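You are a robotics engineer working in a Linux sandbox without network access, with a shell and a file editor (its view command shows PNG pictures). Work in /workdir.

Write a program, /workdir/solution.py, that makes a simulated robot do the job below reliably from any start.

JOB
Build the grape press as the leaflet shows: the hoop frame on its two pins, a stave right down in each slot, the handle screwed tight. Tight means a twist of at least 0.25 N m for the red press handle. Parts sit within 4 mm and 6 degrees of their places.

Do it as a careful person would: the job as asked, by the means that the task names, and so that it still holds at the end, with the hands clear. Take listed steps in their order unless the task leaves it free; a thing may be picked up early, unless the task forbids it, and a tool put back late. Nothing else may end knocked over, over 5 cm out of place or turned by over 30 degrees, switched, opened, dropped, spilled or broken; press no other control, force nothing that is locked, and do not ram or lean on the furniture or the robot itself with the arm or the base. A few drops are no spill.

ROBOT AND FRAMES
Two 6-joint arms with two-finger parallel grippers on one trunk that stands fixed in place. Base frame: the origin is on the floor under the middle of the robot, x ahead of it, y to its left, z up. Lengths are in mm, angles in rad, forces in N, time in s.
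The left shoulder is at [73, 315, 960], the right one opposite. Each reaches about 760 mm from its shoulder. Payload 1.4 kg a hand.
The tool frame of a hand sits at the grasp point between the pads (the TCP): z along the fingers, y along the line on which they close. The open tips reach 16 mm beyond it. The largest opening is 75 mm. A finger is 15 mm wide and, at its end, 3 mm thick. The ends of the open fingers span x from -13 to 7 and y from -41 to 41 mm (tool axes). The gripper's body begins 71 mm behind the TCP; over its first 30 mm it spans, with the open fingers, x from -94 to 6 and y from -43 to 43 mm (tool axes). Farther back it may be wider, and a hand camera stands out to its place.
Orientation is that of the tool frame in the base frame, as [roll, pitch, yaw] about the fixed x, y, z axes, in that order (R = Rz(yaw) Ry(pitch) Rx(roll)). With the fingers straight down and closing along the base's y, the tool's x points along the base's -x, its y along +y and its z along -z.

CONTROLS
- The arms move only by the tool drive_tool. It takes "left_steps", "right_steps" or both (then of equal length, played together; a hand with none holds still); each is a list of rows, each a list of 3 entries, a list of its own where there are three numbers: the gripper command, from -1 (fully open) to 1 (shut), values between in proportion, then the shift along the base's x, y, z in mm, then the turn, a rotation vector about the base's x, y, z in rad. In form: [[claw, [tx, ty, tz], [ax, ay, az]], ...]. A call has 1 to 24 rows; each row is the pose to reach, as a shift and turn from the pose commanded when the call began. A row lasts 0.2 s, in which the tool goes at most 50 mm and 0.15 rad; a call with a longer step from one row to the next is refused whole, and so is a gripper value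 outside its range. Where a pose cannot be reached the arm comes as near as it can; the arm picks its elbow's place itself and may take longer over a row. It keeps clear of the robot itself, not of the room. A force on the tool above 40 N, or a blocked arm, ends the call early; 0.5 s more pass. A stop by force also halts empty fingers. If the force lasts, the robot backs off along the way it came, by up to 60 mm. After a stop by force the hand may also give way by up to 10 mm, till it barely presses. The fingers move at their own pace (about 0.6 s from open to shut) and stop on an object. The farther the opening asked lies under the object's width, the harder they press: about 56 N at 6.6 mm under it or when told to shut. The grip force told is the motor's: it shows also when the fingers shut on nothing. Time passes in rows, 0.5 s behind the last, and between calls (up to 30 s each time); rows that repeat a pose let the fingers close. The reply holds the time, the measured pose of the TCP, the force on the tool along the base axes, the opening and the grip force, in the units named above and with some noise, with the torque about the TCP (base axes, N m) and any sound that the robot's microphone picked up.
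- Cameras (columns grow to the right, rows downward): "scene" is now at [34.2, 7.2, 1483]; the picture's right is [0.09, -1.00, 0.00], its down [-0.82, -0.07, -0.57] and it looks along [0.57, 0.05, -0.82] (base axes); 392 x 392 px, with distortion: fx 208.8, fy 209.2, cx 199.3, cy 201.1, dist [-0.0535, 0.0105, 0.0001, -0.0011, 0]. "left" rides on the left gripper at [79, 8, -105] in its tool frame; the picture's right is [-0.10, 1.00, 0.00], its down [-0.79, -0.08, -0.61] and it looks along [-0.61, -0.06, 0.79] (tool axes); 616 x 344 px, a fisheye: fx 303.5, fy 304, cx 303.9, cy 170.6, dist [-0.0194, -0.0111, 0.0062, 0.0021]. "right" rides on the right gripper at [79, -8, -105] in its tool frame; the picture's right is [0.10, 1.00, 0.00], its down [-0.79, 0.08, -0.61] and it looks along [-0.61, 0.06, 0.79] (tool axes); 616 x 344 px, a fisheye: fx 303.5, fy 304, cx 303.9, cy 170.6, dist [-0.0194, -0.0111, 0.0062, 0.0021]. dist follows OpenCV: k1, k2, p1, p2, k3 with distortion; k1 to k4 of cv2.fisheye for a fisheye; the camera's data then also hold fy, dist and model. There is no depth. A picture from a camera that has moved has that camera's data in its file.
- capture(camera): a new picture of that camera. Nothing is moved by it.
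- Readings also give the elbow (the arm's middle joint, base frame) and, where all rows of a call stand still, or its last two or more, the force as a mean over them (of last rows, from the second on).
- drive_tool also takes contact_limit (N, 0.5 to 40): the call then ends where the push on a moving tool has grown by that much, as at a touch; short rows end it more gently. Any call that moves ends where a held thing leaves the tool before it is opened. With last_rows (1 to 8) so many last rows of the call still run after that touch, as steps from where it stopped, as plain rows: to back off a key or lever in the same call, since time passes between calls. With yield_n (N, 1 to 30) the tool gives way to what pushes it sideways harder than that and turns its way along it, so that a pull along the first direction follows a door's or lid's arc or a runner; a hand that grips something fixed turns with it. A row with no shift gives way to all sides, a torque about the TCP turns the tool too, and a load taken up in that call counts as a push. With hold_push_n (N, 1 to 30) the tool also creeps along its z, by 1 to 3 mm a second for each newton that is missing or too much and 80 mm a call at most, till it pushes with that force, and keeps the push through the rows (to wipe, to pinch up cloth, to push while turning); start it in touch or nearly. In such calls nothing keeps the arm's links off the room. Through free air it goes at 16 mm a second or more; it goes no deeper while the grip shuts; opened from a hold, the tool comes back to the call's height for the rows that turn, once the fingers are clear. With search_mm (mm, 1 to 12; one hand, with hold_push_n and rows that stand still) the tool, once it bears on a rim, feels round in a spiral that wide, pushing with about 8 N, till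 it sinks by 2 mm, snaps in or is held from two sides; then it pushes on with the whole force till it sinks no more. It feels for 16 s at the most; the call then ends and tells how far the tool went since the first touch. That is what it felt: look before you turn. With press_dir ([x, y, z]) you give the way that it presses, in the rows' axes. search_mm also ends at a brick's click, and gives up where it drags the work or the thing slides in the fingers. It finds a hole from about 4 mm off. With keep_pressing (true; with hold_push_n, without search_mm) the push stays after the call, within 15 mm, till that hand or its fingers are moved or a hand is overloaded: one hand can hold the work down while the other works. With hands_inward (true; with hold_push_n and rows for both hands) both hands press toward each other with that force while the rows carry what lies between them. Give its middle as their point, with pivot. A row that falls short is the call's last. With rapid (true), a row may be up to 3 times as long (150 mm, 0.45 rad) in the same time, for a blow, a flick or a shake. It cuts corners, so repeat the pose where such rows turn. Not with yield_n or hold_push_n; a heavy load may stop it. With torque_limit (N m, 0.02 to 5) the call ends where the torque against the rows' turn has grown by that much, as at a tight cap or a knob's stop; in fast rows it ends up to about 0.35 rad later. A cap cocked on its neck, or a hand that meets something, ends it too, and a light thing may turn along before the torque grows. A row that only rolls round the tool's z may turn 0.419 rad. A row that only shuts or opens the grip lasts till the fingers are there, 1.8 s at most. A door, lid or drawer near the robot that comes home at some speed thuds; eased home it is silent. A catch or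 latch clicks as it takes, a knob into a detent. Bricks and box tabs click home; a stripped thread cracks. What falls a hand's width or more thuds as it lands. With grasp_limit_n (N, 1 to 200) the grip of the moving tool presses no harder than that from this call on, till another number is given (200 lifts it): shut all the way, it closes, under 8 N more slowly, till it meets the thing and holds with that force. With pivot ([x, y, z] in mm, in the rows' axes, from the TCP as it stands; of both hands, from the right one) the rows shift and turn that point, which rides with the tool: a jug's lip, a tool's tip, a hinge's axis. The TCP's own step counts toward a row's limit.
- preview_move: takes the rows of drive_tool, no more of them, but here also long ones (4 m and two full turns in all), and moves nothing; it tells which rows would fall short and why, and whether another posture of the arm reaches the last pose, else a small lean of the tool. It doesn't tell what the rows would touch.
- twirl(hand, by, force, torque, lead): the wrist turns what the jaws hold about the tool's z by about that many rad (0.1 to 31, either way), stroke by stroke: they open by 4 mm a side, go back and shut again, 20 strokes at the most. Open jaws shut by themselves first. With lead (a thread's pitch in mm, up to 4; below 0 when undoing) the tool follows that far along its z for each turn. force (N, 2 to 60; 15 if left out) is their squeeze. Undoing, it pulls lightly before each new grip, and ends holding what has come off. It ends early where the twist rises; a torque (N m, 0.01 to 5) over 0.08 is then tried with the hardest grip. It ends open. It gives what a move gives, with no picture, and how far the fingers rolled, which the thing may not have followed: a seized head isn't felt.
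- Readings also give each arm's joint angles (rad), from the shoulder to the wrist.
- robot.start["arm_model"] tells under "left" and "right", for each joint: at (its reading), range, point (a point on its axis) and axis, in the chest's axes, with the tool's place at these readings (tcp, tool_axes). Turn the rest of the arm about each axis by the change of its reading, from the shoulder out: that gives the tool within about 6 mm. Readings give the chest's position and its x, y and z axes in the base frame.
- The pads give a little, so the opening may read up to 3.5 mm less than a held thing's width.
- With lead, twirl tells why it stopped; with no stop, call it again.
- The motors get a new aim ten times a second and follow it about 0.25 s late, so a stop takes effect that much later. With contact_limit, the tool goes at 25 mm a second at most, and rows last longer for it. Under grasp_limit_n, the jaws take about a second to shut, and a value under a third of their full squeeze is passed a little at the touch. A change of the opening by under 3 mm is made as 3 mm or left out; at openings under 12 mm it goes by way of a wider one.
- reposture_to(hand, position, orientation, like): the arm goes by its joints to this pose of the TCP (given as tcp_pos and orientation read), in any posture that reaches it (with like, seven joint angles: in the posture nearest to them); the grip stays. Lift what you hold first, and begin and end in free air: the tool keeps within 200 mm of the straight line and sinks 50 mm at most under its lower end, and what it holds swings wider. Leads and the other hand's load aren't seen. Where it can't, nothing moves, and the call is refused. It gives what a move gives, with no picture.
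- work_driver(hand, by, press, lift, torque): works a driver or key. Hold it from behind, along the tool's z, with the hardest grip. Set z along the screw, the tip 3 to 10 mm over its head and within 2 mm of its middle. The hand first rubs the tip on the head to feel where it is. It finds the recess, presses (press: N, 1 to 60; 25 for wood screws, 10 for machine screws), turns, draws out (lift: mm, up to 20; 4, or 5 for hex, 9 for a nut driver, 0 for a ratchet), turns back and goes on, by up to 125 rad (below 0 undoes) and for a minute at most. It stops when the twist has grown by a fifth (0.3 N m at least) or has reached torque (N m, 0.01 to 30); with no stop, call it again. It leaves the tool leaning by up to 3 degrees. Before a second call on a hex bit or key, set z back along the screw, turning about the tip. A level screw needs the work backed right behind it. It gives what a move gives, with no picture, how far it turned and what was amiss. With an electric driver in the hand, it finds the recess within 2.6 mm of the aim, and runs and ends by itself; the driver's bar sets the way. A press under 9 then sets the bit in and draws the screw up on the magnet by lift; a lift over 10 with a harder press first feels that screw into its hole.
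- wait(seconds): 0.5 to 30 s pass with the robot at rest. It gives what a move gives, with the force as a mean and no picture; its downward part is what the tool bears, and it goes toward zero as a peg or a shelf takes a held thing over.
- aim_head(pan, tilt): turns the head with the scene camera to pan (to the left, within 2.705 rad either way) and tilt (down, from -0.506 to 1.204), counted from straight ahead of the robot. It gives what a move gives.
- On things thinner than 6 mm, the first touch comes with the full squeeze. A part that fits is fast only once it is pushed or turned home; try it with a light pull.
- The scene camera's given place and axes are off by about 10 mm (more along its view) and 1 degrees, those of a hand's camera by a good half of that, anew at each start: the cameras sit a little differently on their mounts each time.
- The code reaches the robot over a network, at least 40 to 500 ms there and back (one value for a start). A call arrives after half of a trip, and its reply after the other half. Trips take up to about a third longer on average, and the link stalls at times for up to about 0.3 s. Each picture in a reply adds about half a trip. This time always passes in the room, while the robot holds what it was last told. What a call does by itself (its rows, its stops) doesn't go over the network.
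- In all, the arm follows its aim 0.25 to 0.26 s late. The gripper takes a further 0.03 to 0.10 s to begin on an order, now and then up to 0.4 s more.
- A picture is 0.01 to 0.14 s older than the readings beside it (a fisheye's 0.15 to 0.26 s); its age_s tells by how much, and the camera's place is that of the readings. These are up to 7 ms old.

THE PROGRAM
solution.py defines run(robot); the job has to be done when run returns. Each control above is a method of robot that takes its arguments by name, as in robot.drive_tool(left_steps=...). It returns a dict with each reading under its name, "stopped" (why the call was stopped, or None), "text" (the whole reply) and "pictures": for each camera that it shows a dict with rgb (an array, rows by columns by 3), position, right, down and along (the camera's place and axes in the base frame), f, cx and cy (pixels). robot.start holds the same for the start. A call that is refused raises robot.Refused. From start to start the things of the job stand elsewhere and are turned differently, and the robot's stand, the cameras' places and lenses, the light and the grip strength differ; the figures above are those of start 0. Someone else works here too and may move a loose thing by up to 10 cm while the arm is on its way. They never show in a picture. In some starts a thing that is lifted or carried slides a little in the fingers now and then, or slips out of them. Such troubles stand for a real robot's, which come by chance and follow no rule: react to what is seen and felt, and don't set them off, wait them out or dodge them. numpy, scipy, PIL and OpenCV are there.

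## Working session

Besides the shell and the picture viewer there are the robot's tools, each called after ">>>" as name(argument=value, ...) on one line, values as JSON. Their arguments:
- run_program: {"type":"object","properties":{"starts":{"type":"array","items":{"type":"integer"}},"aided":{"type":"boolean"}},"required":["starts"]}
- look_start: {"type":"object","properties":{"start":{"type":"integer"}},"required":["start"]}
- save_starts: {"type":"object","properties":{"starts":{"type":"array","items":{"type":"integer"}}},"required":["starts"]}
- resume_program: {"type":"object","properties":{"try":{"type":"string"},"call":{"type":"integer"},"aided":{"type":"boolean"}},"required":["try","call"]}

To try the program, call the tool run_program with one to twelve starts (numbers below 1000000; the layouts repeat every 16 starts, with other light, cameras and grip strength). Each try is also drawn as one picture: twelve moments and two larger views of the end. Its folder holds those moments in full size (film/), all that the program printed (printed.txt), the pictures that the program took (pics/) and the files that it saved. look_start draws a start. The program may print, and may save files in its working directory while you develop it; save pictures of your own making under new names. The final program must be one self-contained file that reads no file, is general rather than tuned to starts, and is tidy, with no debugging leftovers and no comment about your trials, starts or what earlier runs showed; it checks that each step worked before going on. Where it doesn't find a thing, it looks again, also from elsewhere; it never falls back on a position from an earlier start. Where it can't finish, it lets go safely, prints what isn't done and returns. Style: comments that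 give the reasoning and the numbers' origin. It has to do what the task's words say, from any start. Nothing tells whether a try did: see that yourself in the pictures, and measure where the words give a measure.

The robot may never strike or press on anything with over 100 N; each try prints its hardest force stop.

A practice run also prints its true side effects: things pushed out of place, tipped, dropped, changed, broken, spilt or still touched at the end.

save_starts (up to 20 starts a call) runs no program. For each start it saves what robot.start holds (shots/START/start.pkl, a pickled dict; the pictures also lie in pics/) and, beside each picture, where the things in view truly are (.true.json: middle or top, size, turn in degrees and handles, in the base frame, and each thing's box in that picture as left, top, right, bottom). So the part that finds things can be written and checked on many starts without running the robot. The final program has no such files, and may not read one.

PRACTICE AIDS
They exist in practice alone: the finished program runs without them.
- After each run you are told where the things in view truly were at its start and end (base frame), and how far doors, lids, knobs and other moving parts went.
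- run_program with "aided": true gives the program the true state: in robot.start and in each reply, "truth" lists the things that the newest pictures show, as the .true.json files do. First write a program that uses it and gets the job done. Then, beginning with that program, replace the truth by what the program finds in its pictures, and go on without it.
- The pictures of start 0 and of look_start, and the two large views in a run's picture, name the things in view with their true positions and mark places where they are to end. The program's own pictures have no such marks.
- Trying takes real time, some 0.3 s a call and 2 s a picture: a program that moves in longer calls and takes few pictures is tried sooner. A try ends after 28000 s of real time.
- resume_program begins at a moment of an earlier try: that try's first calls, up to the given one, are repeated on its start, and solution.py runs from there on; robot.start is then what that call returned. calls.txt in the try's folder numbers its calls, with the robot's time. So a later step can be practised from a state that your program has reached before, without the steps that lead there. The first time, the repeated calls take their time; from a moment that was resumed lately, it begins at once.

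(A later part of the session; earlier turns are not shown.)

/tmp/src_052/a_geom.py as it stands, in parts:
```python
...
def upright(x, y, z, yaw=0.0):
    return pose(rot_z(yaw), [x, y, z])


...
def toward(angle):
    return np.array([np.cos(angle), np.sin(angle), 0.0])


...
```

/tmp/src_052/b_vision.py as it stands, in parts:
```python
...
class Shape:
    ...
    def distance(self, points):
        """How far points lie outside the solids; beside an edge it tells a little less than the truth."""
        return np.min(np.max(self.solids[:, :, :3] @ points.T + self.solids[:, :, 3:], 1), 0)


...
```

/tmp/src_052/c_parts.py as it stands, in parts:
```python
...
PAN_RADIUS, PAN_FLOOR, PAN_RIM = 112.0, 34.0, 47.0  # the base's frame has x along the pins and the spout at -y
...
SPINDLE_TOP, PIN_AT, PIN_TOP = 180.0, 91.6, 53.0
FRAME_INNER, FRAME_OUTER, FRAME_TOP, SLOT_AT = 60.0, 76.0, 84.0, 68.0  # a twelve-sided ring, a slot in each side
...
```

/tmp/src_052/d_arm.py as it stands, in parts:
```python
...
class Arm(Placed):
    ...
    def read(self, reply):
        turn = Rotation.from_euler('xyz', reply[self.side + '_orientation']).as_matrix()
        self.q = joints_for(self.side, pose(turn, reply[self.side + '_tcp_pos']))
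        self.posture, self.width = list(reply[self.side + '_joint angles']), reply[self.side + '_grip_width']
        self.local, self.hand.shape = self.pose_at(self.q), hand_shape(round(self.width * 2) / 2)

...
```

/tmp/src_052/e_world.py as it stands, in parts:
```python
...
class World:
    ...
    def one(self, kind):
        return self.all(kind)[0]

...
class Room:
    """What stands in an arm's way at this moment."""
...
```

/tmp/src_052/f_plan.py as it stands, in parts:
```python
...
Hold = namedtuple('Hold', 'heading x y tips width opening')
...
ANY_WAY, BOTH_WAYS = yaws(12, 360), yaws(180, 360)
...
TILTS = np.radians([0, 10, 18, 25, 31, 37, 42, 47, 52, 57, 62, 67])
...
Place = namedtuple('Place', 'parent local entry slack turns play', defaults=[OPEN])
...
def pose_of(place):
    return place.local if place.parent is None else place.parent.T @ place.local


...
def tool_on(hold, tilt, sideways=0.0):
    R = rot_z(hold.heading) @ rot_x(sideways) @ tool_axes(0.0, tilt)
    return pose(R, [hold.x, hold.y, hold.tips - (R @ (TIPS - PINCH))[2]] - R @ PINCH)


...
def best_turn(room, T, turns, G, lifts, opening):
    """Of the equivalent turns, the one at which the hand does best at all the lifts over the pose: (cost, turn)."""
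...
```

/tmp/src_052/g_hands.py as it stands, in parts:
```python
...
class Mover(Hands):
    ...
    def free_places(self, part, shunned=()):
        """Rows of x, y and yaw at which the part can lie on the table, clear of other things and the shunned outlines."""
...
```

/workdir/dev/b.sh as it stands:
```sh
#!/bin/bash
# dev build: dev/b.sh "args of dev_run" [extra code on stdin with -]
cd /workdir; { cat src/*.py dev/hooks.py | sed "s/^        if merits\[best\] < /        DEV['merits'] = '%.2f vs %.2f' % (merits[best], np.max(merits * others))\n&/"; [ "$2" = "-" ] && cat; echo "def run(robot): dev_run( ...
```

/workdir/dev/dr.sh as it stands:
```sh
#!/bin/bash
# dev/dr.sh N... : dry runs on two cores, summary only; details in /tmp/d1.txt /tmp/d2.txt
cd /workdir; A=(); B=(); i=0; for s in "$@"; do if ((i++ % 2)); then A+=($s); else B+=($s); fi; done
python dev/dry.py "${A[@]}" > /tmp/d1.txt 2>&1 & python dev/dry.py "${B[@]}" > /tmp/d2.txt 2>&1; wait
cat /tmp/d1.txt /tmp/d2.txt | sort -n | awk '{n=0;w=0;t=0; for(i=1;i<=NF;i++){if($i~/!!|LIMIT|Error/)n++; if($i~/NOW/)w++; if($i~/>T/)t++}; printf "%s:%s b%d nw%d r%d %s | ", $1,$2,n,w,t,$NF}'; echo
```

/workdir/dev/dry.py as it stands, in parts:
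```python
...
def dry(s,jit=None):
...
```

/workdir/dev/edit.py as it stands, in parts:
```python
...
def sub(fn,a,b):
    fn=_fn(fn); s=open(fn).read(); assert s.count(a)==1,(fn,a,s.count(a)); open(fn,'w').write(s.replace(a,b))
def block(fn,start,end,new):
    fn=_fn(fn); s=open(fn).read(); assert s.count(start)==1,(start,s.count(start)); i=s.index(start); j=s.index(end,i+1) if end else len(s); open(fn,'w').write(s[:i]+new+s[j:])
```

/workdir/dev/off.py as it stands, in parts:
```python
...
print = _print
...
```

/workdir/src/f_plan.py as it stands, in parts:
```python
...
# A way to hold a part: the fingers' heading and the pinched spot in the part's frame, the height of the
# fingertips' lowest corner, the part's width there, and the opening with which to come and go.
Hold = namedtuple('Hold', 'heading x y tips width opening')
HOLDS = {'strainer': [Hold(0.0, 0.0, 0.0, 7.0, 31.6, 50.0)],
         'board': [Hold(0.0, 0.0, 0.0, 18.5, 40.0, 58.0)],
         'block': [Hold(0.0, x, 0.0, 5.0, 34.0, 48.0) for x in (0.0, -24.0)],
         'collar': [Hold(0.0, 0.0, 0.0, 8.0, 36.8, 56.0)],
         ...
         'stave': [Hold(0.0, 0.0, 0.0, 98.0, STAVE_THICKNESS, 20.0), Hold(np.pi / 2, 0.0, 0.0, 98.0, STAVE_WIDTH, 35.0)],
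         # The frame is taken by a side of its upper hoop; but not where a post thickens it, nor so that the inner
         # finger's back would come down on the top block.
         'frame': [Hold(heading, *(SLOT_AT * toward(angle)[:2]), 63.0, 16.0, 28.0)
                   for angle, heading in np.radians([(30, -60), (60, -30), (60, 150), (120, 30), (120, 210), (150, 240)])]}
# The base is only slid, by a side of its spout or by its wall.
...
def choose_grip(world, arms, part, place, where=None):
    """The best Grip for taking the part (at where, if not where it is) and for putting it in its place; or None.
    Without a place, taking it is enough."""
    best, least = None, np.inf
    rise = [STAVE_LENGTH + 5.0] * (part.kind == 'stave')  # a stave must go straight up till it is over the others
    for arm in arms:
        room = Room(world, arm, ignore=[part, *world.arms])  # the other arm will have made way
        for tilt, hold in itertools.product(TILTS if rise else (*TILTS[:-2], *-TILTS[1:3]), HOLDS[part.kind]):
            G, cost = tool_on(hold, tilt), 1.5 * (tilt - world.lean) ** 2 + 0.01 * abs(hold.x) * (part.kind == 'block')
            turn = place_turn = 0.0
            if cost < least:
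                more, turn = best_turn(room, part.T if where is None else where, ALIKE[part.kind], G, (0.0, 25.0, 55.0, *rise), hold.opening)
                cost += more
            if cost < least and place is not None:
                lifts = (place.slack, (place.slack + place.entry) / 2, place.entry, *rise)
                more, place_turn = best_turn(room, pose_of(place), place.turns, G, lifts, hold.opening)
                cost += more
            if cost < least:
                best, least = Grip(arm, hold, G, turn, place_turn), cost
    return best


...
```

```bash
cd /workdir && cat src/h_job.py
```

```text
# ----------------------------------------------------------------------------------------------
# The job
# ----------------------------------------------------------------------------------------------

HANDLE_Z = 162.0  # the top of the collar; each part lies on the one before
# Where a fingertip presses on a part that isn't down: how far from its middle, and how high.
PRESS_AT = {'strainer': (24.0, 3.4), 'board': (28.0, 15.4), 'block': (20.0, 18.0), 'collar': (13.0, 22.0), 'frame': (74.0, FRAME_TOP)}
# The job allows 4 mm and 6 degrees. Parts are put right from the first of these figures on, and refused beyond the second.
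HIGH, ASKEW = (3.0, 4.0), (0.045, 0.08)
CRANK = np.array([-2.0, 0.0, 2.0])  # the spot of the shut fingers that bears on the handle's rod; nearer the tips they ride over it
CRANK_AT = 42.0  # from the spindle: between the hub and the ball


def misfit(part, place):
    """By how much a part stands higher than its place, leans, and is turned."""
    off = inv(place.local) @ part.local
    return off[2, 3], np.linalg.norm(off[:2, 2]), wrap(bearing(off[:3, 0]), np.pi)


class Job(Mover):

    @property
    def base(self):
        return self.world.one('base')

    def survey(self):
        """Finds all parts with the head's camera, and sets each arm's camera right against them."""
        world = self.world
        for arm in self.arms:
            self.park(arm)
        world.discover(world.survey_view())
        for base, arm in itertools.product(world.all('base'), self.arms):
            self.back = base.at @ toward(world.ahead) + 20.0
            for _ in self.inspect(arm, base.at + 40.0 * UP, (380.0, 450.0, 520.0)):
                view, seen = world.look(arm, base)
                if base in seen:
                    world.discover(view)
                    break
        self.search()
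        self.back = self.base.at @ toward(world.ahead) + 20.0
        self.top = np.concatenate([hull(world.table(surely=True))] + [body.footprint() for body in world.standing()])

    def best_shift(self):
        """Where to slide the base, and the small parts that lie in that way.

        The arm that takes the staves must reach all slots, which it does well up to 500 mm from the spindle and
        hardly at 560. The other parts can be handed over if their arm is too far, but that takes time."""
        world, base = self.world, self.base
        shifts = np.r_[np.zeros((1, 3)), np.mgrid[-240.0:240.0:12.0, -240.0:240.0:12.0, 0:1].reshape(3, -1).T]
        spots, far = base.at + shifts, np.linalg.norm(shifts, axis=1)
        stave_arm = self.nearest_arm(world.one('rack').at)
        parts_arm = self.nearest_arm(np.mean([body.at for body in world.standing() if body.kind in SMALL], 0))
        cost = (2.0 * (np.maximum(stave_arm.distance(spots) - 485.0, 0.0) / 50.0) ** 2 + 1.2 * ramp(parts_arm.distance(spots), 505.0, 600.0)
                + 0.2 * (far > 0.0) + 0.002 * far)
        cost[(depth_in(self.top, spots) < PAN_RADIUS) & (far > 0.0)] = np.inf  # its feet stand under the rim
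        hits = in_the_way(world, base, shifts, 20.0)
        best = np.argmin(cost + sum(np.where(hit, 0.25 if other.kind in SMALL else np.inf, 0.0) for other, hit in hits.items()))
        return shifts[best], [other for other, hit in hits.items() if hit[best]]

    def bring_base(self):
        base = self.base
        for _ in range(8):
            shift, blockers = self.best_shift()
            # A pull is good to about 15 mm, so a short one pays only at the end of the reach.
            if np.linalg.norm(shift) < (25.0 if self.nearest_arm(base.at).distance(base.at) < 525.0 else 10.0):
                return
            if blockers:
                swept = hull([base.footprint() + along * shift[:2] + 16.0 * toward(a)[:2] for along in (0, 1) for a in yaws(90, 360)])
                if not self.set_aside(blockers[0], None, [swept]):
                    raise Setback(f'there is no room for the {blockers[0].kind} that is in the way of the base')
            elif not self.pull(base, base.at + shift):
                raise Setback('the base cannot be pulled nearer')

    def loose(self, kind):
        return [part for part in self.world.all(kind) if part.parent is not self.base]

    def install(self, kind, place, order):
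        """Brings a part of the kind to the place, unless one is there, and sees to it that it sits right."""
        if self.placed(kind, place) is None:
            if not self.loose(kind):
                raise Setback(f'no {kind} is to be found')
            for body in [self.base] + self.loose(kind):
                if body in self.world.unturned:
                    self.see(self.nearest_arm(body.at), body)
            self.put(self.fetch(sorted(self.loose(kind), key=order), place), place)
        self.put_right(self.placed(kind, place), place)

    def put_right(self, part, place):
        """Presses, turns or puts in anew a part that doesn't sit right."""
        if part not in self.world.sure:
            self.expect(part, place, wrap(part.yaw - bearing(pose_of(place)[:3, 0])))
            self.see(self.nearest_arm(part.at), part, hanging=place.entry - 10.0)
        for tries in range(6):
            high, tilt, turn = misfit(part, place)
            if high < HIGH[tries > 0] and tilt < (0.035 if part.kind == 'frame' else 0.07):  # the wide frame leans least
                if abs(turn) < ASKEW[tries > 0] or part.kind != 'block':
                    return
                self.square(part, place)
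            elif tries % 3 < 2:
                self.press_down(part, place)
            elif (grip := self.take(part, place)) is not None:
                self.put(grip, place)
        raise Setback(f'the {part.kind} does not sit right')

    def press_down(self, part, place):
        def options():
            inward = [bearing(arm.axis - part.at) for arm in self.arms]
            if part.kind == 'stave':
                points = [apply(part.T, [0.0, 0.0, STAVE_LENGTH])]
            else:
                points = [apply(part.T, PRESS_AT[part.kind][0] * toward(angle) + PRESS_AT[part.kind][1] * UP) for angle in yaws(180, 360)]
            return [(tilt, tips_at(point, angle + np.pi + swing, tilt), np.zeros(3))
                    for point in points for angle in inward for swing in (0.0, -0.6, 0.6) for tilt in TILTS[:9]]

        touched = self.touch(part, options, 0.0, ignore=[part])
        if touched is None:
            raise Setback(f'the {part.kind} stands too high and is out of reach')
        arm = touched[0]
        for force in (3.0, 6.0):
            arm.follow([arm.solve(arm.T)] * 3, wrench_of(-force * UP, arm.T[:3, :3] @ TIPS))
        arm.follow([arm.solve(arm.T)] * 2)
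        arm.slide(45.0 * UP)
        self.expect(part, place, wrap(part.yaw - bearing(pose_of(place)[:3, 0])))
        self.see(arm, part, hanging=place.entry - 10.0)

    def square(self, block, place):
        """Turns a block about the spindle into its place, by its end. The closing fingers alone take out 0.06 rad."""
        holds = [Hold(0.0, x, 0.0, 10.0, 34.0, 45.0) for x in (-30.0, -35.0, -24.0, 29.0)]
        off = misfit(block, place)[2]
        rest = off - np.clip(off, -0.06, 0.06)
        touched = self.touch(self.base, lambda: [(0.5 * tilt, spun(pose_of(place), turn + rest) @ tool_on(hold, tilt), np.zeros(3))
                                                 for hold in holds for turn in BOTH_WAYS for tilt in TILTS[:-2]], holds[0].opening)
        if touched is None:
            return
        arm = touched[0]
        arm.open_to(holds[0].width - 2.0)
        arm.swing(self.base.at, -rest)
        arm.open_to(holds[0].opening)
        for carried_along in self.world.all('block'):
            if carried_along.parent is self.base and carried_along.at[2] > block.at[2]:
                self.world.put(carried_along, spun(carried_along.T, -off), self.base, doubt(0.6, 0.5, 0.3, 5.0))
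        self.expect(block, place)
        arm.rise(SPINDLE_TOP - 15.0 - place.local[2, 3])
        self.see(arm, block)

    def on_spindle(self, kind, z, yaw=0.0):
        entry = SPINDLE_TOP + 10.0 - z
        return Place(self.base, upright(0.0, 0.0, z, yaw), entry, min(66.0, entry - 30.0), ALIKE[kind])

    def stack(self, kind, z, yaw=0.0):
        # The part nearest to the base is most in the way.
        self.install(kind, self.on_spindle(kind, z, yaw), lambda part: np.linalg.norm(part.at - self.base.at))

    def turn_of(self, place):
        """Looks by how much the block in the place has been turned out of it."""
        block, arm = self.placed('block', place), self.nearest_arm(self.base.at)
        self.world.put(block, spun(pose_of(place), misfit(block, place)[2]), self.base, doubt(0.6, 0.5, 0.3, 5.0))
        try:
            self.see(arm, block)
        except Setback:
            self.world.unturned.add(block)
            self.see(arm, block)
        return misfit(block, place)[2]

    def check_blocks(self):
        """Fingers pass close by the two upper blocks and may turn them. With the middle one, the lowest may have gone along."""
        lowest, middle, top = (self.on_spindle('block', 86.0 + 18.0 * k, k * np.pi / 2)._replace(entry=0.0) for k in range(3))
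        self.turn_of(top)
        apart = misfit(self.placed('block', lowest), lowest)[2] - misfit(self.placed('block', middle), middle)[2]
        if abs(self.turn_of(middle) + apart) > ASKEW[1] or self.placed('block', lowest) not in self.world.sure:
            off = self.turn_of(lowest)
            if abs(off) > ASKEW[1]:  # the fingers reach down to it only past a top block that is in line with it
                self.put_right(self.placed('block', top), top._replace(local=spun(top.local, off)))
                self.put_right(self.placed('block', lowest), lowest)
        for place in (middle, top):
            self.put_right(self.placed('block', place), place)

    def seat_frame(self):
        self.world.unturned.add(self.base)  # the pins leave little room for an error in its yaw
        self.install('frame', Place(self.base, upright(0.0, 0.0, PAN_FLOOR), SPINDLE_TOP + 11.0 - PAN_FLOOR, 0.0, BOTH_WAYS, 5.5), id)

    def set_stave(self, slot):
        # The staves nearest to the base are kept for last: only they may be within reach of both arms.
        self.install('stave', slots(self.base)[slot], lambda part: -np.linalg.norm(part.at - self.base.at))

    def start_handle(self):
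        """Sets the handle on the spindle's tip and turns it on, pressing lightly, as far as the wrist goes."""
        place = Place(self.base, upright(0.0, 0.0, HANDLE_Z), SPINDLE_TOP + 10.0 - HANDLE_Z, 10.0, ANY_WAY)
        if self.placed('handle', place) is not None:
            return
        grip = self.fetch([self.world.one('handle')], place)
        arm, room = grip.arm, Room(self.world, grip.arm)

        def cost(turn):
            poses = [self.tool_over(grip._replace(place_turn=turn), place, lift) for lift in (8.0, place.entry)]
            return awkwardness(arm, poses) if room.gap(poses[0], grip.hold.opening) > 3.0 else np.inf

        limit = cost(grip.place_turn) + 0.7
        last, first = (list(itertools.takewhile(lambda turn: cost(turn) <= limit, grip.place_turn + way * yaws(5, 65)))[-1] for way in (-1, 1))
        self.enter(grip._replace(place_turn=first), place, 20.0)  # it comes to rest on the thread after 16 mm
        on = shifted(arm.pose_at(arm.aim), -arm.shortfall()[2] * UP)
        about = upright(*self.base.at)
        with contextlib.suppress(Setback):  # once on the thread, it must not be lifted again
            arm.follow([arm.aim] + [arm.solve(spun(about, -turn) @ inv(about) @ on) for turn in np.arange(0.0, first - last, 0.075)], wrench_of(-3.0 * UP))
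            arm.follow([arm.aim])
        here = upright(0.0, 0.0, arm.load.at[2] - TABLE_Z, arm.load.yaw - self.base.yaw)
        self.let_go(grip._replace(place_turn=0.0), place._replace(local=here, entry=0.0))

    def crank_pose(self, arm, angle, z, tilt):
        R = tool_axes(bearing(self.base.at - arm.axis), tilt)
        return pose(R, self.base.at + CRANK_AT * toward(angle) + (z + HANDLE_ARM_Z) * UP - R @ CRANK)

    def crank_angle(self, arm):
        return bearing(apply(arm.T, CRANK) - self.base.at)

    def engage(self):
        """Lowers shut fingers midway between the rods, behind the one that runs away from the arm or to its left.
        Returns the arm, the fingers' angle about the spindle and their tilt."""
        handle, arm = self.world.one('handle'), self.nearest_arm(self.base.at)
        if handle in self.world.unturned:
            self.see(arm, handle)
        z, heading, room = handle.local[2, 3], bearing(self.base.at - arm.axis), Room(self.world, arm, ignore=[handle, *self.arms])
        # At about 40 degrees the hand's body passes over the hub, and its camera over the staves.
        for tilt in np.radians([40, 35, 45, 30, 50, 25]):
            circle = [self.crank_pose(arm, angle, HANDLE_Z, tilt) for angle in yaws(30, 360)]
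            if awkwardness(arm, circle) < 1.0 and min(room.gap(T, 0.0) for T in circle) > 3.0:
                break
        else:
            raise Setback('the fingers cannot go round the spindle')
        angle = heading + 0.2 + (handle.yaw - heading - 0.2) % np.pi + np.pi / 2
        self.travel(arm, self.crank_pose(arm, angle, z + 45.0, tilt), 0.0)
        if arm.slide(-45.0 * UP, insist=2.0)[2] < -5.0:
            arm.slide(45.0 * UP)
            self.world.unturned.add(handle)
            raise Setback('the fingers came down on the handle')
        return arm, angle, tilt

    def engaged(self, arm, z):
        """Whether the fingers are still on the circle on which they bear on a rod of the handle at the height z."""
        spot = apply(arm.T, CRANK) - self.base.at
        return abs(np.hypot(*spot[:2]) - CRANK_AT) < 10.0 and spot[2] - z - HANDLE_ARM_Z < 7.5

    def disengage(self, arm, tilt):
        handle, angle = self.world.one('handle'), self.crank_angle(arm)
        z = handle.local[2, 3]
        arm.follow([arm.solve(self.crank_pose(arm, angle + back, z, tilt)) for back in (0.0, 0.0, 0.2, 0.4)])
        arm.slide(45.0 * UP)
        self.world.unturned.add(handle)
        self.see(arm, handle)

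    def follow_handle(self, arm, z):
        """The rod lies about 0.35 rad ahead of the middle of the fingers that push it."""
        handle = self.world.one('handle')
        self.world.put(handle, upright(*self.base.at[:2], TABLE_Z + z, self.crank_angle(arm) - 0.35), self.base, doubt(0.5, 2.5, 0.7, 12.0))

    def run_down(self):
        """Cranks the handle round with the fingers till it stalls on the collar. The thread's pitch is 2 mm."""
        handle = self.world.one('handle')
        arm, angle, tilt = self.engage()
        heading, z = bearing(self.base.at - arm.axis), handle.local[2, 3]
        for eighth in range(1, 8 * 10):
            angles, z = angle - np.pi / 16 * np.arange(1, 5), max(z - 0.25, HANDLE_Z)
            # 2 N turn the free handle. Pulled toward the arm, the leaning fingers would ride up without a push down.
            forces = [2.0 * toward(a - np.pi / 2) for a in angles]
            arm.follow([arm.solve(self.crank_pose(arm, a, z, tilt)) for a in angles],
                       np.array([wrench_of(f + np.tan(tilt) * min(f @ toward(heading), 0.0) * UP) for f in forces]))
            angle = angles[-1]
            stalled = wrap(self.crank_angle(arm) - angle) > 0.45  # running free, they lag by 0.15 at most
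            if stalled or eighth % 8 == 0:
                self.follow_handle(arm, z)
            if stalled:
                break
            if eighth % 8 == 0:
                self.world.look(arm, handle)
                z = handle.local[2, 3]
        self.disengage(arm, tilt)
        if not stalled or abs(handle.local[2, 3] - HANDLE_Z) > 2.5:
            raise Setback('the handle has not come down on the collar')

    def tighten(self):
        """Pushes the rod with 12 N at 42 mm: twice the twist that is asked for, and too little to slide the base."""
        handle = self.world.one('handle')
        arm, angle, tilt = self.engage()
        angles = angle - np.linspace(0.0, np.pi / 2 - 0.35, 9)
        arm.follow([arm.solve(self.crank_pose(arm, a, HANDLE_Z, tilt)) for a in angles])
        angle = angles[-1]
        forces, before = [3.0, 6.0, 8.0, 10.0, 11.0, 12.0, 12.0, 12.0], np.nan
        while forces and self.engaged(arm, HANDLE_Z):
            force = forces.pop(0)
            arm.follow([arm.solve(self.crank_pose(arm, angle, HANDLE_Z, tilt))] * 2, wrench_of(force * toward(angle - 0.35 - np.pi / 2)))
            before, angle = angle, self.crank_angle(arm)
        held = self.engaged(arm, HANDLE_Z) and abs(wrap(angle - before)) < 0.08
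        self.follow_handle(arm, HANDLE_Z)
        self.disengage(arm, tilt)
        if not held or abs(handle.local[2, 3] - HANDLE_Z) > 2.5:
            raise Setback('the handle did not stand up to the push')

    def screw_tight(self):
        self.run_down()
        self.tighten()

    def steps(self):
        return ([('survey', self.survey, ()), ('base', self.bring_base, ()),
                 ('strainer', self.stack, ('strainer', 34.0)), ('board', self.stack, ('board', 56.0))]
                + [(f'block {k + 1}', self.stack, ('block', 86.0 + 18.0 * k, k * np.pi / 2)) for k in range(3)]
                + [('frame', self.seat_frame, ()), ('blocks in line', self.check_blocks, ())]
                + [(f'stave {k + 1}', self.set_stave, (k,)) for k in range(12)]
                + [('blocks in line', self.check_blocks, ()), ('collar', self.stack, ('collar', 140.0)), ('handle', self.start_handle, ()),
                   ('handle tight', self.screw_tight, ())])

    def withdraw(self):
        for arm in self.arms:
            if arm not in self.parked:
                self.free_hand(arm)
        for arm in self.arms:
            self.park(arm)

    def recover(self):
        """Frees the hands, and finds anew what is not where it was."""
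        world = self.world
        self.withdraw()
        view, seen = world.look(None)
        world.sure -= {body for body in world.standing() if body not in seen}
        world.discover(view)
        self.search()
        self.seek_staves(pockets(world.one('rack')))
        self.seek_staves(slots(self.base))

    def attempt(self, name, step, arguments):
        """Does a step, with a fresh start after each setback. Returns whether it is done."""
        for tries, lean in enumerate(LEANS):
            self.world.lean = lean
            try:
                if tries and self.top is not None:
                    self.recover()
                step(*arguments)
                return True
            except Setback as setback:
                print(f'{name}: {setback}')
        return False


def run(robot):
    job = Job(robot)
    steps = job.steps()
    left = [name for name, _, _ in itertools.dropwhile(lambda step: job.attempt(*step), steps)]
    try:
        job.withdraw()
    except Setback as setback:
        print(f'withdrawing: {setback}')
    print('Not done: ' + ', '.join(left) if left else 'The press is built.')
```

```bash
cd /workdir && for i in $(seq 1 56); do [ -s /tmp/dr_out.txt ] && break; sleep 10; done; cat /tmp/dr_out.txt; wc -l /tmp/d1.txt /tmp/d2.txt
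```

```text
0:10s b0 nw0 r2 crankL40 | 0:10s b0 nw0 r2 crankL40 | 1:5s b2 nw0 r1 place!! | 1:6s b2 nw0 r2 place!! | 2:8s b0 nw0 r1 crankL40 | 2:8s b0 nw0 r1 crankL40 | 3:9s b0 nw0 r1 crankL40 | 3:9s b0 nw0 r1 crankL40 | 4:7s b0 nw0 r0 crankL40 | 4:7s b0 nw0 r0 crankL40 | 5:9s b0 nw0 r2 crankR40 | 5:9s b0 nw0 r2 crankR40 | 6:9s b0 nw0 r1 crankL40 | 6:9s b0 nw0 r1 crankL40 | 7:6s b0 nw0 r0 crankL40 | 7:7s b0 nw0 r0 crankL40 | 8:10s b0 nw0 r1 crankL40 | 8:9s b0 nw0 r1 crankL40 | 9:7s b0 nw0 r0 crankR40 | 9:7s b0 nw0 r0 crankR40 | 10:9s b0 nw0 r1 crankL40 | 10:9s b0 nw0 r1 crankL40 | 11:3s b2 nw0 r0 place!! | 11:3s b2 nw0 r0 place!! | 12:8s b0 nw0 r1 crankR40 | 12:9s b0 nw0 r1 crankR40 | 13:10s b0 nw0 r1 crankL40 | 13:8s b0 nw0 r1 crankL40 | 14:7s b0 nw0 r0 crankL40 | 14:7s b0 nw0 r0 crankL40 | 15:8s b0 nw0 r1 crankL40 | 15:8s b0 nw0 r1 crankL40 | 
   16 /tmp/d1.txt
   16 /tmp/d2.txt
   32 total
```

```bash
cd /workdir && grep -E '^(1|11) ' /tmp/d1.txt /tmp/d2.txt; cat dev/dry.py
```

```text
/tmp/d1.txt:1 5s [base L t9 roll89 lw0.41 [-48.  14.]] [base L t10 roll27 lw0.66 [-60.  12.]] L522 R644 | [strainer R t57 roll101 lw0.08 [-32. -38.]] stR52/0.31(0.44) boR52/0.36(0.40) blR18/0.50>T(0.50) blL47/0.78(0.37) blL31/0.25(0.60) [block R t37 roll3 lw0.59 [-60. -45.]] [block R t25 roll-4 lw0.74 [-75.   0.]] blL47/0.60(0.36) !!frame: no grip gets a frame to its place!!
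/tmp/d1.txt:11 3s [base R t10 roll-35 lw0.63 [-96.  36.]] L571 R495 | stR37/0.42(1.02) [board R t62 roll-100 lw0.26 [-51.  55.]] boR47/0.37(1.20) blR31/0.35(0.49) blR25/0.56(0.54) blR31/0.41(0.49) !!frame: no grip gets a frame to its place!!
/tmp/d1.txt:1 6s [base L t9 roll89 lw0.41 [-48.  14.]] [base L t9 roll-78 lw0.68 [-47.  16.]] [base L t10 roll56 lw0.70 [-12.  12.]] L524 R649 | [strainer R t57 roll101 lw0.08 [-32. -38.]] stR52/0.47(0.40) boR52/0.36(0.36) blR25/0.72>T(0.63) blL47/1.16(0.48) blL31/0.25(0.56) [block R t37 roll3 lw0.59 [-60. -45.]] blR18/0.11>T(0.60) blL47/1.10(0.45) !!frame: no grip gets a frame to its place!!
/tmp/d1.txt:11 3s [base R t10 roll-35 lw0.63 [-96.  36.]] L579 R497 | stR37/0.42(1.01) [board R t62 roll-100 lw0.26 [-51.  55.]] boR47/0.44(1.21) blR25/0.40(0.44) blR25/0.56(0.46) blR25/0.41(0.44) !!frame: no grip gets a frame to its place!!
# dry run: perfect arms, no vision. python dev/dry.py layouts...
import sys; sys.path.insert(0,'/workdir/dev')
import off; from off import *
G=off.__dict__
exec('KEY='+open('/workdir/dev/v.py').read().split('KEY=')[1])
LAY=pickle.load(open('/workdir/dev/lay.pkl','rb'))
def truth(s):
    tr={}
    for f in glob.glob(f'/workdir/shots/{s}/pics/*.true.json'):
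        j=json.load(open(f)); j=j if isinstance(j,list) else j.get('things',j)
        for t in j: tr[(t['name'],tuple(np.round(t['centre'][:2])))]=t
    return truth_poses(list(tr.values()))
OUT=[]
def send(self,poses):
    self.commanded=poses[-1]; self.q=self.aim; self.local=self.pose_at(self.q)
    if leeway(self.q)<-0.02: OUT.append('LIMIT%s'%np.round(self.q,2))
    if self.load is None and not (self.claw==1 and self.width==4): self.width=(1-self.claw)*37.5
    self.hand.shape=hand_shape(round(self.width*2)/2)
Arm.send=send; Arm.resync=lambda s:None; Arm.settle=off._settle; Arm.follow=off._follow; G['choose_touch']=off._touch; Arm.slide=off._slide
def open_to(self,w):
    self.aim_grip(w); self.width=w or (4 if abs(self.width-19)<.1 else G.get('LAST').hold.width)
Arm.open_to=open_to
def cg(*a,**k):
    g=off._choose(*a,**k); G['LAST']=g or G.get('LAST'); return g
G['choose_grip']=cg
World.look=lambda s,arm,*x,**k:((s.sure.update(s.bodies),[setattr(b,"match",1.0) for b in x]),list(s.bodies))
def drive(self,steps,**o):
    self.aim=self.q=self.solve(shifted(self.T,np.array(o['press_dir'])*4*len(steps))); self.local=self.pose_at(self.q)
Arm.drive=drive; Job.crank_angle=off._ca
def wrapm(cls,name,fmt):
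    f=getattr(cls,name)
    def g(self,*a,**k):
        r=f(self,*a,**k); t=fmt(self,r,*a)
        if t: OUT.append(t)
        return r
    setattr(cls,name,g)
tl=lambda T:np.degrees(np.arccos(-T[2,2]))
wrapm(Hands,'take',lambda s,g,p,pl:g and '%s%s%.0f/%.2f%s'%(p.kind[:2],g.arm.side[0].upper(),tl(g.G),leeway(g.arm.q),'>T' if pl.parent is None else ''))
wrapm(Hands,'enter',lambda s,r,g,pl,d:'(%.2f)'%leeway(g.arm.q))
wrapm(Hands,'touch',lambda s,r,p,*a:r and '[%s %s t%.0f roll%.0f lw%.2f %s]'%(p.kind,r[0].side[0].upper(),tl(r[0].T),np.degrees(r[0].q[5]),leeway(r[0].q),np.round(r[1][:2])))
Hands.post_watcher=off._pw
def wf(s,w,arm):
    if not w: return 'NOW'
    d=arm.load.at-apply(w.T,CAMERA); return 'w%.0f/%.1f'%(np.linalg.norm(d),abs(toward(bearing(d))@arm.T[:3,1]))
wrapm(Hands,'post_watcher',wf)
_lo=Hands.lift_off
RNG=[None]
def lo(self,arm,part,gone,td):
    _lo(self,arm,part,gone,td)
    if RNG[0] is not None:
        r=RNG[0]; part.place(spun(shifted(part.T,np.r_[r.uniform(-14,14,2),0]),r.uniform(-.2,.2)))
Hands.lift_off=lo
def dry(s,jit=None):
    class R: start=pickle.load(open(f'/workdir/shots/{s}/start.pkl','rb')); Refused=KeyError
    job=Job(R); w=job.world; P=truth(s)
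    rack=[Body(k,SHAPES[k],T) for k,T in P if k=='rack'][0]; w.put(rack,rack.T,None,np.eye(6))
    for k,T in P:
        if k not in('rack','stave'): w.put(Body(k,SHAPES[k],T),T,None,np.eye(6))
    for T in POCKETS: w.put(Body('stave',SHAPES['stave'],T),rack.T@T,rack,np.eye(6))
    b=w.one('base'); job.back=b.at@toward(w.ahead)+20
    if s in LAY and s!=9:
        job.top=np.concatenate([hull(LAY[s]['table'])]+[x.footprint() for x in w.standing()]); T=[T for k,T in LAY[s]['bodies'] if k=='handle'][0]
    else:
        F=upright(*b.at[:2],0,np.radians(-45) if s==9 else 0); job.top=apply(F,np.c_[rectangle(300,620,85),np.zeros(4)])[:,:2]
        h=Body('handle',SHAPES['handle'],upright(0,0,740)); sp=job.free_places(h)[:,:2]; sp=sp[np.argmin(np.linalg.norm(sp-apply(F,[-120,-400,0])[:2],axis=1))]; T=upright(*sp,740,s)
    w.put(Body('handle',SHAPES['handle'],T),T,None,np.eye(6))
    if jit: jit(job)
    for a in job.arms:
        a.aim=a.q=joints_for(a.side,pose(DOWN,a.axis+[150,0,1050])); a.local=a.pose_at(a.q); a.forget()
    for a in job.arms: job.park(a)
    t=time.time(); OUT.clear()
    for name,step,args in job.steps()[1:]:
        try:
            if name=='handle tight':
                arm,a,ti=job.engage(); job.disengage(arm,ti); OUT.append('crank%s%.0f'%(arm.side[0].upper(),np.degrees(ti)))
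            else: step(*args)
            if name=='base': OUT.append('L%.0f R%.0f |'%tuple(a.distance(b.at) for a in job.arms))
        except Setback as e:
            OUT.append('!!%s: %s!!'%(name,e)); break
    print(s,'%.0fs'%(time.time()-t),' '.join(OUT).replace(' (','('),flush=True)
    return job
if __name__=='__main__':
    for s in sys.argv[1:]:
        RNG[0]=np.random.default_rng(int(s)) if int(s)>15 else None; dry(int(s)%16)
```

```bash
cd /workdir && cat dev/hooks.py | head -80; for r in runs/045_* runs/041_*; do echo -n "$r "; grep -E "grip.*frame|frame.*grip" $r/log.txt | tail -1 | cut -c1-170; done
```

```text
# ================= development hooks (not part of the final program) =================
import pickle, time, os, sys, traceback, io
np.set_printoptions(precision=1, suppress=True, linewidth=200)
DEV = dict(fits=[], n=0, robot=None, calls=0, truth=None, clock=0.0, log=open('log.txt', 'w'))
def say(*a):
    print('%6.1f c%d' % (DEV['clock'], DEV['calls']), *a, file=DEV['log'], flush=True)
_print = print
def print(*a, **k):
    if 'file' not in k: say('PRINT', *a)
    _print(*a, **k)
class Spy:
    def __init__(s, robot): s.r = robot; s.start = robot.start; s.Refused = robot.Refused
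    def __getattr__(s, name):
        f = getattr(s.r, name)
        def g(**k):
            r = f(**k); DEV['calls'] += 1; DEV['clock'] = r.get('clock', DEV['clock']); DEV['reply'] = r if 'left_force' in r else DEV.get('reply')
            if r.get('truth'): DEV['truth'] = r['truth']
            DEV['fresh'] = r.get('truth')
            if name == 'capture':
                pic = dict(r['pictures'][k['camera']]); DEV['pic'] = pic
            if 'out of reach' in r.get('text', ''): say('SHORT', [l for l in r['text'].split('\n') if 'out of reach' in l])
            if r.get('stopped') or 'sound' in r or 'heard' in r.get('text', ''): say('REPLY', name, str(r.get('stopped'))[:60], [(r[s + '_tcp_pos'], r[s + '_force']) for s in ('left', 'right') if s + '_steps' in k], {k: v for k, v in r.items() if 'sound' in k or 'heard' in k}, [l for l in r['text'].split('\n') if 'heard' in l or 'sound' in l])
            return r
        return g
def dev_draw(view, bodies, screens, s=2):
    im = cv2.resize(view.rgb[:, :, ::-1], None, fx=s, fy=s, interpolation=cv2.INTER_CUBIC); im = (255 * (im / 255.) ** .75).astype(np.uint8)
    for b in bodies:
        P, _ = visible_edges(view, b, screens)
        for u in view.project(apply(b.T, P)): cv2.circle(im, (int(((u[0] + .5) * s - .5) * 16), int(((u[1] + .5) * s - .5) * 16)), 14, (0, 255, 0) if b.match > 0.45 else (255, 0, 255), -1, cv2.LINE_AA, 4)
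    return np.ascontiguousarray(im[::-1, ::-1]) if view.fisheye else im
class Pick(pickle.Pickler):
    def persistent_id(s, o):
        if isinstance(o, Spy): return 'robot'
        if isinstance(o, Shape):
            return next(('shape ' + k for k, v in SHAPES.items() if v is o), 'hand')
        if isinstance(o, type) and globals().get(o.__name__) is o and o.__module__ == World.__module__: return 'class ' + o.__name__
        if isinstance(o, np.ndarray) and o.size > 100000: return 'none'
class Unpick(pickle.Unpickler):
    def persistent_load(s, k):
        if k == 'robot': return DEV['robot']
        if k == 'hand': return hand_shape(OPEN)
        if k == 'none': return None
        return SHAPES[k[6:]] if k.startswith('shape') else globals()[k[6:]]
def dump(o, fn):
    with open(fn, 'wb') as f: Pick(f).dump(o)
def dev_true(b, s, a):
    tr = DEV.get('fresh') or []; B = [t for t in tr if 'base' in t['name']]; S = [t for t in tr if 'oak stave' in t['name'] and np.linalg.norm(np.array(t['centre']) - s.middle) < 30]
    if not (B and S): return []
    yaw = np.radians(B[0][[k for k in B[0] if 'turn' in k or 'yaw' in k][0]]); c = np.array(B[0]['centre']) + 11.0 * toward(yaw + np.pi / 2); c[2] = 740
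    return ['TRUE mid', rot_z(-a - yaw) @ (np.array(S[0]['centre']) - c) - [68, 0, 176], 'tilt', S[0].get('tilt'), 'yaw %.0f' % wrap(S[0][[k for k in S[0] if 'turn' in k or 'yaw' in k][0]] - np.degrees(yaw + a) - 90, 180)]
_look, _measure, _settle, _slide, _choose, _open = World.look, World.measure, Arm.settle, Arm.slide, choose_grip, Arm.open_to
def look(self, arm, *singles, **k):
    DEV['n'] += 1; DEV['m'] = []
    view, seen = _look(self, arm, *singles, **k)
    os.makedirs('ov', exist_ok=True)
    cv2.imwrite('ov/%03d.jpg' % DEV['n'], dev_draw(view, self.bodies, self.screens()))
    say('look', DEV['n'], arm.side if arm else 'scene', ' '.join(DEV['m']))
    if singles and singles[0].kind == 'stave' and singles[0].parent in self.arms and self.all('base'):
        b, s = self.one('base'), singles[0]; p = apply(inv(b.T), s.at); a = np.round(bearing(p) / (np.pi / 6)) * np.pi / 6
        if np.hypot(*p[:2]) < 100:
            say('  foot r/t/z', rot_z(-a) @ p - [68, 0, 118], 'mid', rot_z(-a) @ apply(inv(b.T), s.middle) - [68, 0, 176], 'yaw %.1f' % np.degrees(wrap(s.yaw - b.yaw - a - np.pi / 2, np.pi)), *dev_true(b, s, a))
    return view, seen
_try = World.try_fit
def try_fit(self, view, group):
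    r = _try(self, view, group); DEV['fits'].append((r[0], sum(x.seen for x in group), [(x.seen, x.match) for x in group])); return r
World.try_fit = try_fit
def measure(self, view, group, *a, **k):
    DEV['fits'] = []; b = group[0]; T0 = inv(view.T) @ b.T; ok = _measure(self, view, group, *a, **k); s = step_between(view.T @ T0, b.T)
    f = DEV['fits']; wide = int(len(f) > 1 and f[1][0] > max(f[0][0], .4) + .06)
    DEV.setdefault('m', []).append('%s%s:%s%.2f/%d(%.1f,%.1f)' % ('' if ok else '!', b.kind[:4].replace('hand', b.kind[:5]), '%.2f>>' % f[0][0] if wide else '', f[wide][0], f[wide][1], np.linalg.norm(s[:3]), np.degrees(np.linalg.norm(s[3:]))))
    return ok
def settle(self, T, *a, **k):
    c = DEV['calls']; _settle(self, T, *a, **k); s = step_between(self.T, T)
    say('  settle', self.side, DEV['calls'] - c, 'at', self.at, 'miss', s[:3], s[3:] * 1e3, 'lag', (self.aim - self.q) * 1e3)
def slide(self, by, *a, **k):
    r = _slide(self, by, *a, **k); say('  slide', np.array(by), 'short', r, 'F', DEV['reply'][self.side + '_force'], 'lag', (self.aim - self.q) * 1e3); return r
def open_to(self, w):
    _open(self, w); say('  grip', w, '->', self.width, 'at', self.at)
runs/045_start129  588.1 c313 grip frame left hold [  4.2 -58.9  34.   63.   16.   28. ] tilt 42 turns 180 180 0.2s
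runs/045_start130  412.6 c199 grip frame left hold [ 2.1 58.9 34.  63.  16.  28. ] tilt 10 turns 0 180 0.3s
runs/045_start131  890.2 c410 grip frame left hold [  4.2 -58.9  34.   63.   16.   28. ] tilt 47 turns 0 180 0.2s
runs/045_start132  369.6 c180 grip frame left hold [  4.2 -58.9  34.   63.   16.   28. ] tilt 47 turns 0 180 0.4s
runs/045_start134  492.7 c201 grip frame left hold [-1.  58.9 34.  63.  16.  28. ] tilt 42 turns 0 180 0.4s
runs/045_start135  364.0 c167 grip frame left hold [  0.5 -34.   58.9  63.   16.   28. ] tilt 52 turns 180 0 0.5s
runs/045_start137  339.0 c171 grip frame right hold [-1.  58.9 34.  63.  16.  28. ] tilt 47 turns 180 180 0.4s
runs/045_start138  388.3 c183 grip frame left hold [-1.  58.9 34.  63.  16.  28. ] tilt 47 turns 0 180 0.3s
runs/045_start139  404.0 c209 grip frame left hold [-1.  58.9 34.  63.  16.  28. ] tilt 52 turns 180 180 0.2s
runs/045_start140  440.3 c212 grip frame right hold [  3.7 -34.   58.9  63.   16.   28. ] tilt 10 turns 0 180 0.5s
runs/045_start145  608.0 c309 grip frame left hold [  4.2 -58.9  34.   63.   16.   28. ] tilt 37 turns 180 180 0.2s
runs/045_start153  312.0 c153 grip frame right hold [ 2.6 34.  58.9 63.  16.  28. ] tilt 31 turns 180 0 0.2s
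runs/041_start112  440.9 c232 grip frame left hold [-1.  58.9 34.  63.  16.  28. ] tilt 42 turns 0 180 0.2s
runs/041_start113  595.9 c304 grip frame left hold [  4.2 -58.9  34.   63.   16.   28. ] tilt 37 turns 180 180 0.2s
runs/041_start115  464.5 c244 grip frame left hold [-1.  58.9 34.  63.  16.  28. ] tilt 42 turns 0 180 0.2s
runs/041_start117  491.9 c227 grip frame right hold [  4.2 -58.9  34.   63.   16.   28. ] tilt 52 turns 0 0 0.2s
runs/041_start118  499.1 c217 PRINT frame: no grip gets a frame to its place
runs/041_start119  341.8 c158 grip frame left hold [  0.5 -34.   58.9  63.   16.   28. ] tilt 31 turns 180 0 0.3s
runs/041_start120  453.3 c208 grip frame left hold [-1.  58.9 34.  63.  16.  28. ] tilt 42 turns 0 180 0.3s
runs/041_start121 runs/041_start123  500.0 c236 grip frame left hold [  4.2 -58.9  34.   63.   16.   28. ] tilt 42 turns 0 180 0.3s
runs/041_start125  363.6 c182 grip frame left hold [  4.2 -58.9  34.   63.   16.   28. ] tilt 42 turns 0 180 0.3s
runs/041_start126  448.6 c215 grip frame left hold [  4.2 -58.9  34.   63.   16.   28. ] tilt 42 turns 0 180 0.3s
runs/041_start127  420.3 c191 grip frame left hold [  4.2 -58.9  34.   63.   16.   28. ] tilt 42 turns 180 180 0.2s
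```

```bash
cd /workdir && cat dev/off.py; cat > /tmp/t1.py <<'E'
import sys; sys.path.insert(0,'/workdir/dev')
from dry import *
import dry as D
for s in (1,11):
    job=D.dry(s); w=job.world; fr=w.one('frame'); b=w.one('base')
    print('frame',fr.at,np.degrees(fr.yaw),[a.distance(fr.at) for a in w.arms],'base',b.at,np.degrees(b.yaw),[a.distance(b.at) for a in w.arms])
    place=Place(b, upright(0.0, 0.0, PAN_FLOOR), SPINDLE_TOP + 11.0 - PAN_FLOOR, 0.0, BOTH_WAYS, 5.5)
    holds=[(an,he,Hold(np.radians(he), *(SLOT_AT * toward(np.radians(an))[:2]), 63.0, 16.0, 28.0)) for an in (30,60,120,150) for he in (an-90,an+90)]
    for arm in w.arms:
        room=Room(w,arm,ignore=[fr,*w.arms])
        for an,he,h in holds:
            a=[];p=[]
            for t in (*TILTS,*-TILTS[1:3]):
                Gm=tool_on(h,t)
                if best_turn(room,fr.T,BOTH_WAYS,Gm,(0,25,55),28)[0]<9: a.append(round(np.degrees(t)))
                if best_turn(room,pose_of(place),BOTH_WAYS,Gm,(0,place.entry/2,place.entry),28)[0]<9: p.append(round(np.degrees(t)))
            print(arm.side,an,he,'take',a,'put',p)
    print(len(job.free_places(fr)))
E
python /tmp/t1.py 2>&1 | cut -c1-200
```

```text
# offline: from off import *; job,k = load('runs/018_start7/ck08.pkl')
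import os, sys, glob, pickle
os.chdir('/tmp')
_src = ''.join(open(f).read() for f in sorted(glob.glob('/workdir/src/*.py'))) + open('/workdir/dev/hooks.py').read()
exec(compile(_src, 'solution.py', 'exec'), globals())
print = _print
class Fake:
    start = {}; Refused = Exception
def load(fn):
    DEV['robot'] = Spy(Fake())
    with open('/workdir/' + fn, 'rb') as f: job, k, _, _ = Unpick(f).load()
    for a in job.arms: a.hand.shape = hand_shape(round(a.width * 2) / 2)
    return job, k
import json
def pic_of(f):
    d = json.load(open(f)); d['rgb'] = cv2.imread(f[:-4] + 'png')[:, :, ::-1]; return d
def view_at(job, f, mounts={}):
    """sets the arm to the picture's reading and returns the view"""
    w = job.world; name = f.split('_')[-1][:-5]; v = View(pic_of(f), w.teal.get(name))
    if name != 'scene':
        a = [a for a in job.arms if a.side == name][0]; s = 1 if name == 'left' else -1
        R = np.c_[[-0.10 * s, 1, 0], [-0.79, -0.08 * s, -0.61], [-0.61, -0.06 * s, 0.79]]; u, _, vt = np.linalg.svd(R)
        a.q = joints_for(name, v.given @ inv(mounts.get(name, pose(u @ vt, [79, 8 * s, -105])))); a.local = a.pose_at(a.q)
    v.place(w.eyes[name].T, w.eyes[name]); return v
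1 5s [base L t9 roll89 lw0.41 [-48.  14.]] [base L t10 roll27 lw0.66 [-60.  12.]] L522 R644 | [strainer R t57 roll101 lw0.08 [-32. -38.]] stR52/0.31(0.44) boR52/0.36(0.40) blR18/0.50>T(0.50) blL47/0.7
frame [694. 389. 740.] -69.0 [np.float64(640.2163696751279), np.float64(936.3103118090711)] base [549.7 118.3 740. ] -86.0 [np.float64(522.2909904021368), np.float64(643.9761070214441)]
left 30 -60 take [] put [42, 47, 52, 57, 62, 67]
left 30 120 take [] put []
left 60 -30 take [] put []
left 60 150 take [] put []
left 120 30 take [] put []
left 120 210 take [] put []
left 150 60 take [52, 57, 62] put []
left 150 240 take [] put [42, 47, 52, 57, 62, 67]
right 30 -60 take [] put [57, 62, 67]
right 30 120 take [] put []
right 60 -30 take [] put []
right 60 150 take [] put []
right 120 30 take [] put []
right 120 210 take [] put []
right 150 60 take [] put []
right 150 240 take [] put []
2122
11 3s [base R t10 roll-35 lw0.63 [-96.  36.]] L571 R495 | stR37/0.42(1.02) [board R t62 roll-100 lw0.26 [-51.  55.]] boR47/0.37(1.20) blR31/0.35(0.49) blR25/0.56(0.54) blR31/0.41(0.49) !!frame: no gri
frame [655. 157. 740.] -95.0 [np.float64(611.942807785172), np.float64(750.2492919023649)] base [496.8 -67.7 740. ] -98.0 [np.float64(570.9624728193443), np.float64(494.6712552231139)]
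left 30 -60 take [] put [42, 47, 52, 57, 62, 67]
left 30 120 take [] put []
left 60 -30 take [] put []
left 60 150 take [] put []
left 120 30 take [] put []
left 120 210 take [] put []
left 150 60 take [47, 52, 57, 62, 67] put []
left 150 240 take [] put [42, 47, 52, 57, 62, 67]
right 30 -60 take [] put [42, 47, 52, 57, 62, 67]
right 30 120 take [] put []
right 60 -30 take [] put []
right 60 150 take [] put [52, 62]
right 120 30 take [] put []
right 120 210 take [] put []
right 150 60 take [] put []
right 150 240 take [] put [42, 47, 52, 57, 62, 67]
800
```

```bash
cd /workdir && cat dev/edit.py && python - <<'E'
exec(open('/workdir/dev/edit.py').read())
sub('f',"""# fingertips' lowest corner, the part's width there, and the opening with which to come and go.
Hold = namedtuple('Hold', 'heading x y tips width opening')""","""# fingertips' lowest corner, the part's width there, the opening with which to come and go, and what speaks against it.
Hold = namedtuple('Hold', 'heading x y tips width opening cost', defaults=[0.0])""")
sub('f',"""[Hold(0.0, x, 0.0, 5.0, 34.0, 48.0) for x in (0.0, -24.0)],""","""[Hold(0.0, x, 0.0, 5.0, 34.0, 48.0, 0.01 * abs(x)) for x in (0.0, -24.0)],""")
sub('f',"""         # The frame is taken by a side of its upper hoop; but not where a post thickens it, nor so that the inner
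         # finger's back would come down on the top block.
         'frame': [Hold(heading, *(SLOT_AT * toward(angle)[:2]), 63.0, 16.0, 28.0)
                   for angle, heading in np.radians([(30, -60), (60, -30), (60, 150), (120, 30), (120, 210), (150, 240)])]}""",
"""         # The frame is taken by a side of its upper hoop that has no post. If it can be helped, the inner finger
         # doesn't lean over an end of the top block.
         'frame': [Hold(np.radians(angle + way), *(SLOT_AT * toward(np.radians(angle))[:2]), 63.0, 16.0, 28.0,
                        3.0 * ((angle, way) in ((30, 90), (150, -90)))) for angle in (30, 60, 120, 150) for way in (-90, 90)]}""")
sub('f',"""1.5 * (tilt - world.lean) ** 2 + 0.01 * abs(hold.x) * (part.kind == 'block')""","""1.5 * (tilt - world.lean) ** 2 + hold.cost""")
E
sed -i "s/'>T' if pl.parent is None else ''))/'>T' if pl.parent is None else 'BAD' if g.hold.cost>1 else ''))/" dev/dry.py
sed -i 's/if(\$i~\/NOW\/)w++;/if($i~\/NOW|BAD\/)w++;/' dev/dr.sh
time dev/dr.sh $(seq 0 95) | tr '|' '\n' | grep -v 'b0 nw0'; grep -h -E 'BAD|!!' /tmp/d?.txt | cut -c1-400
```

```text
import os; os.chdir('/workdir')
def _fn(fn): return fn if '/' in fn else 'src/'+[f for f in os.listdir('src') if f.startswith(fn)][0]
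def sub(fn,a,b):
    fn=_fn(fn); s=open(fn).read(); assert s.count(a)==1,(fn,a,s.count(a)); open(fn,'w').write(s.replace(a,b))
def block(fn,start,end,new):
    fn=_fn(fn); s=open(fn).read(); assert s.count(start)==1,(start,s.count(start)); i=s.index(start); j=s.index(end,i+1) if end else len(s); open(fn,'w').write(s[:i]+new+s[j:])
 1:27s b2 nw0 r1 place!! 
 
1 27s [base L t9 roll89 lw0.41 [-48.  14.]] [base L t10 roll24 lw0.71 [-60.  12.]] L520 R648 | [strainer R t57 roll101 lw0.08 [-32. -38.]] [strainer R t42 roll-0 lw0.29 [-73. -18.]] stR42/0.40>T(0.98) stR52/0.83(0.41) boR52/0.36(0.36) [block R t37 roll3 lw0.59 [-24. -71.]] [block R t25 roll4 lw0.42 [-31. -68.]] !!block 1: no grip gets a block to its place!!
real	8m53.016s
user	15m9.423s
sys	0m11.180s
```

```bash
cd /workdir && dev/b.sh ""
```

```text
(no output)
```

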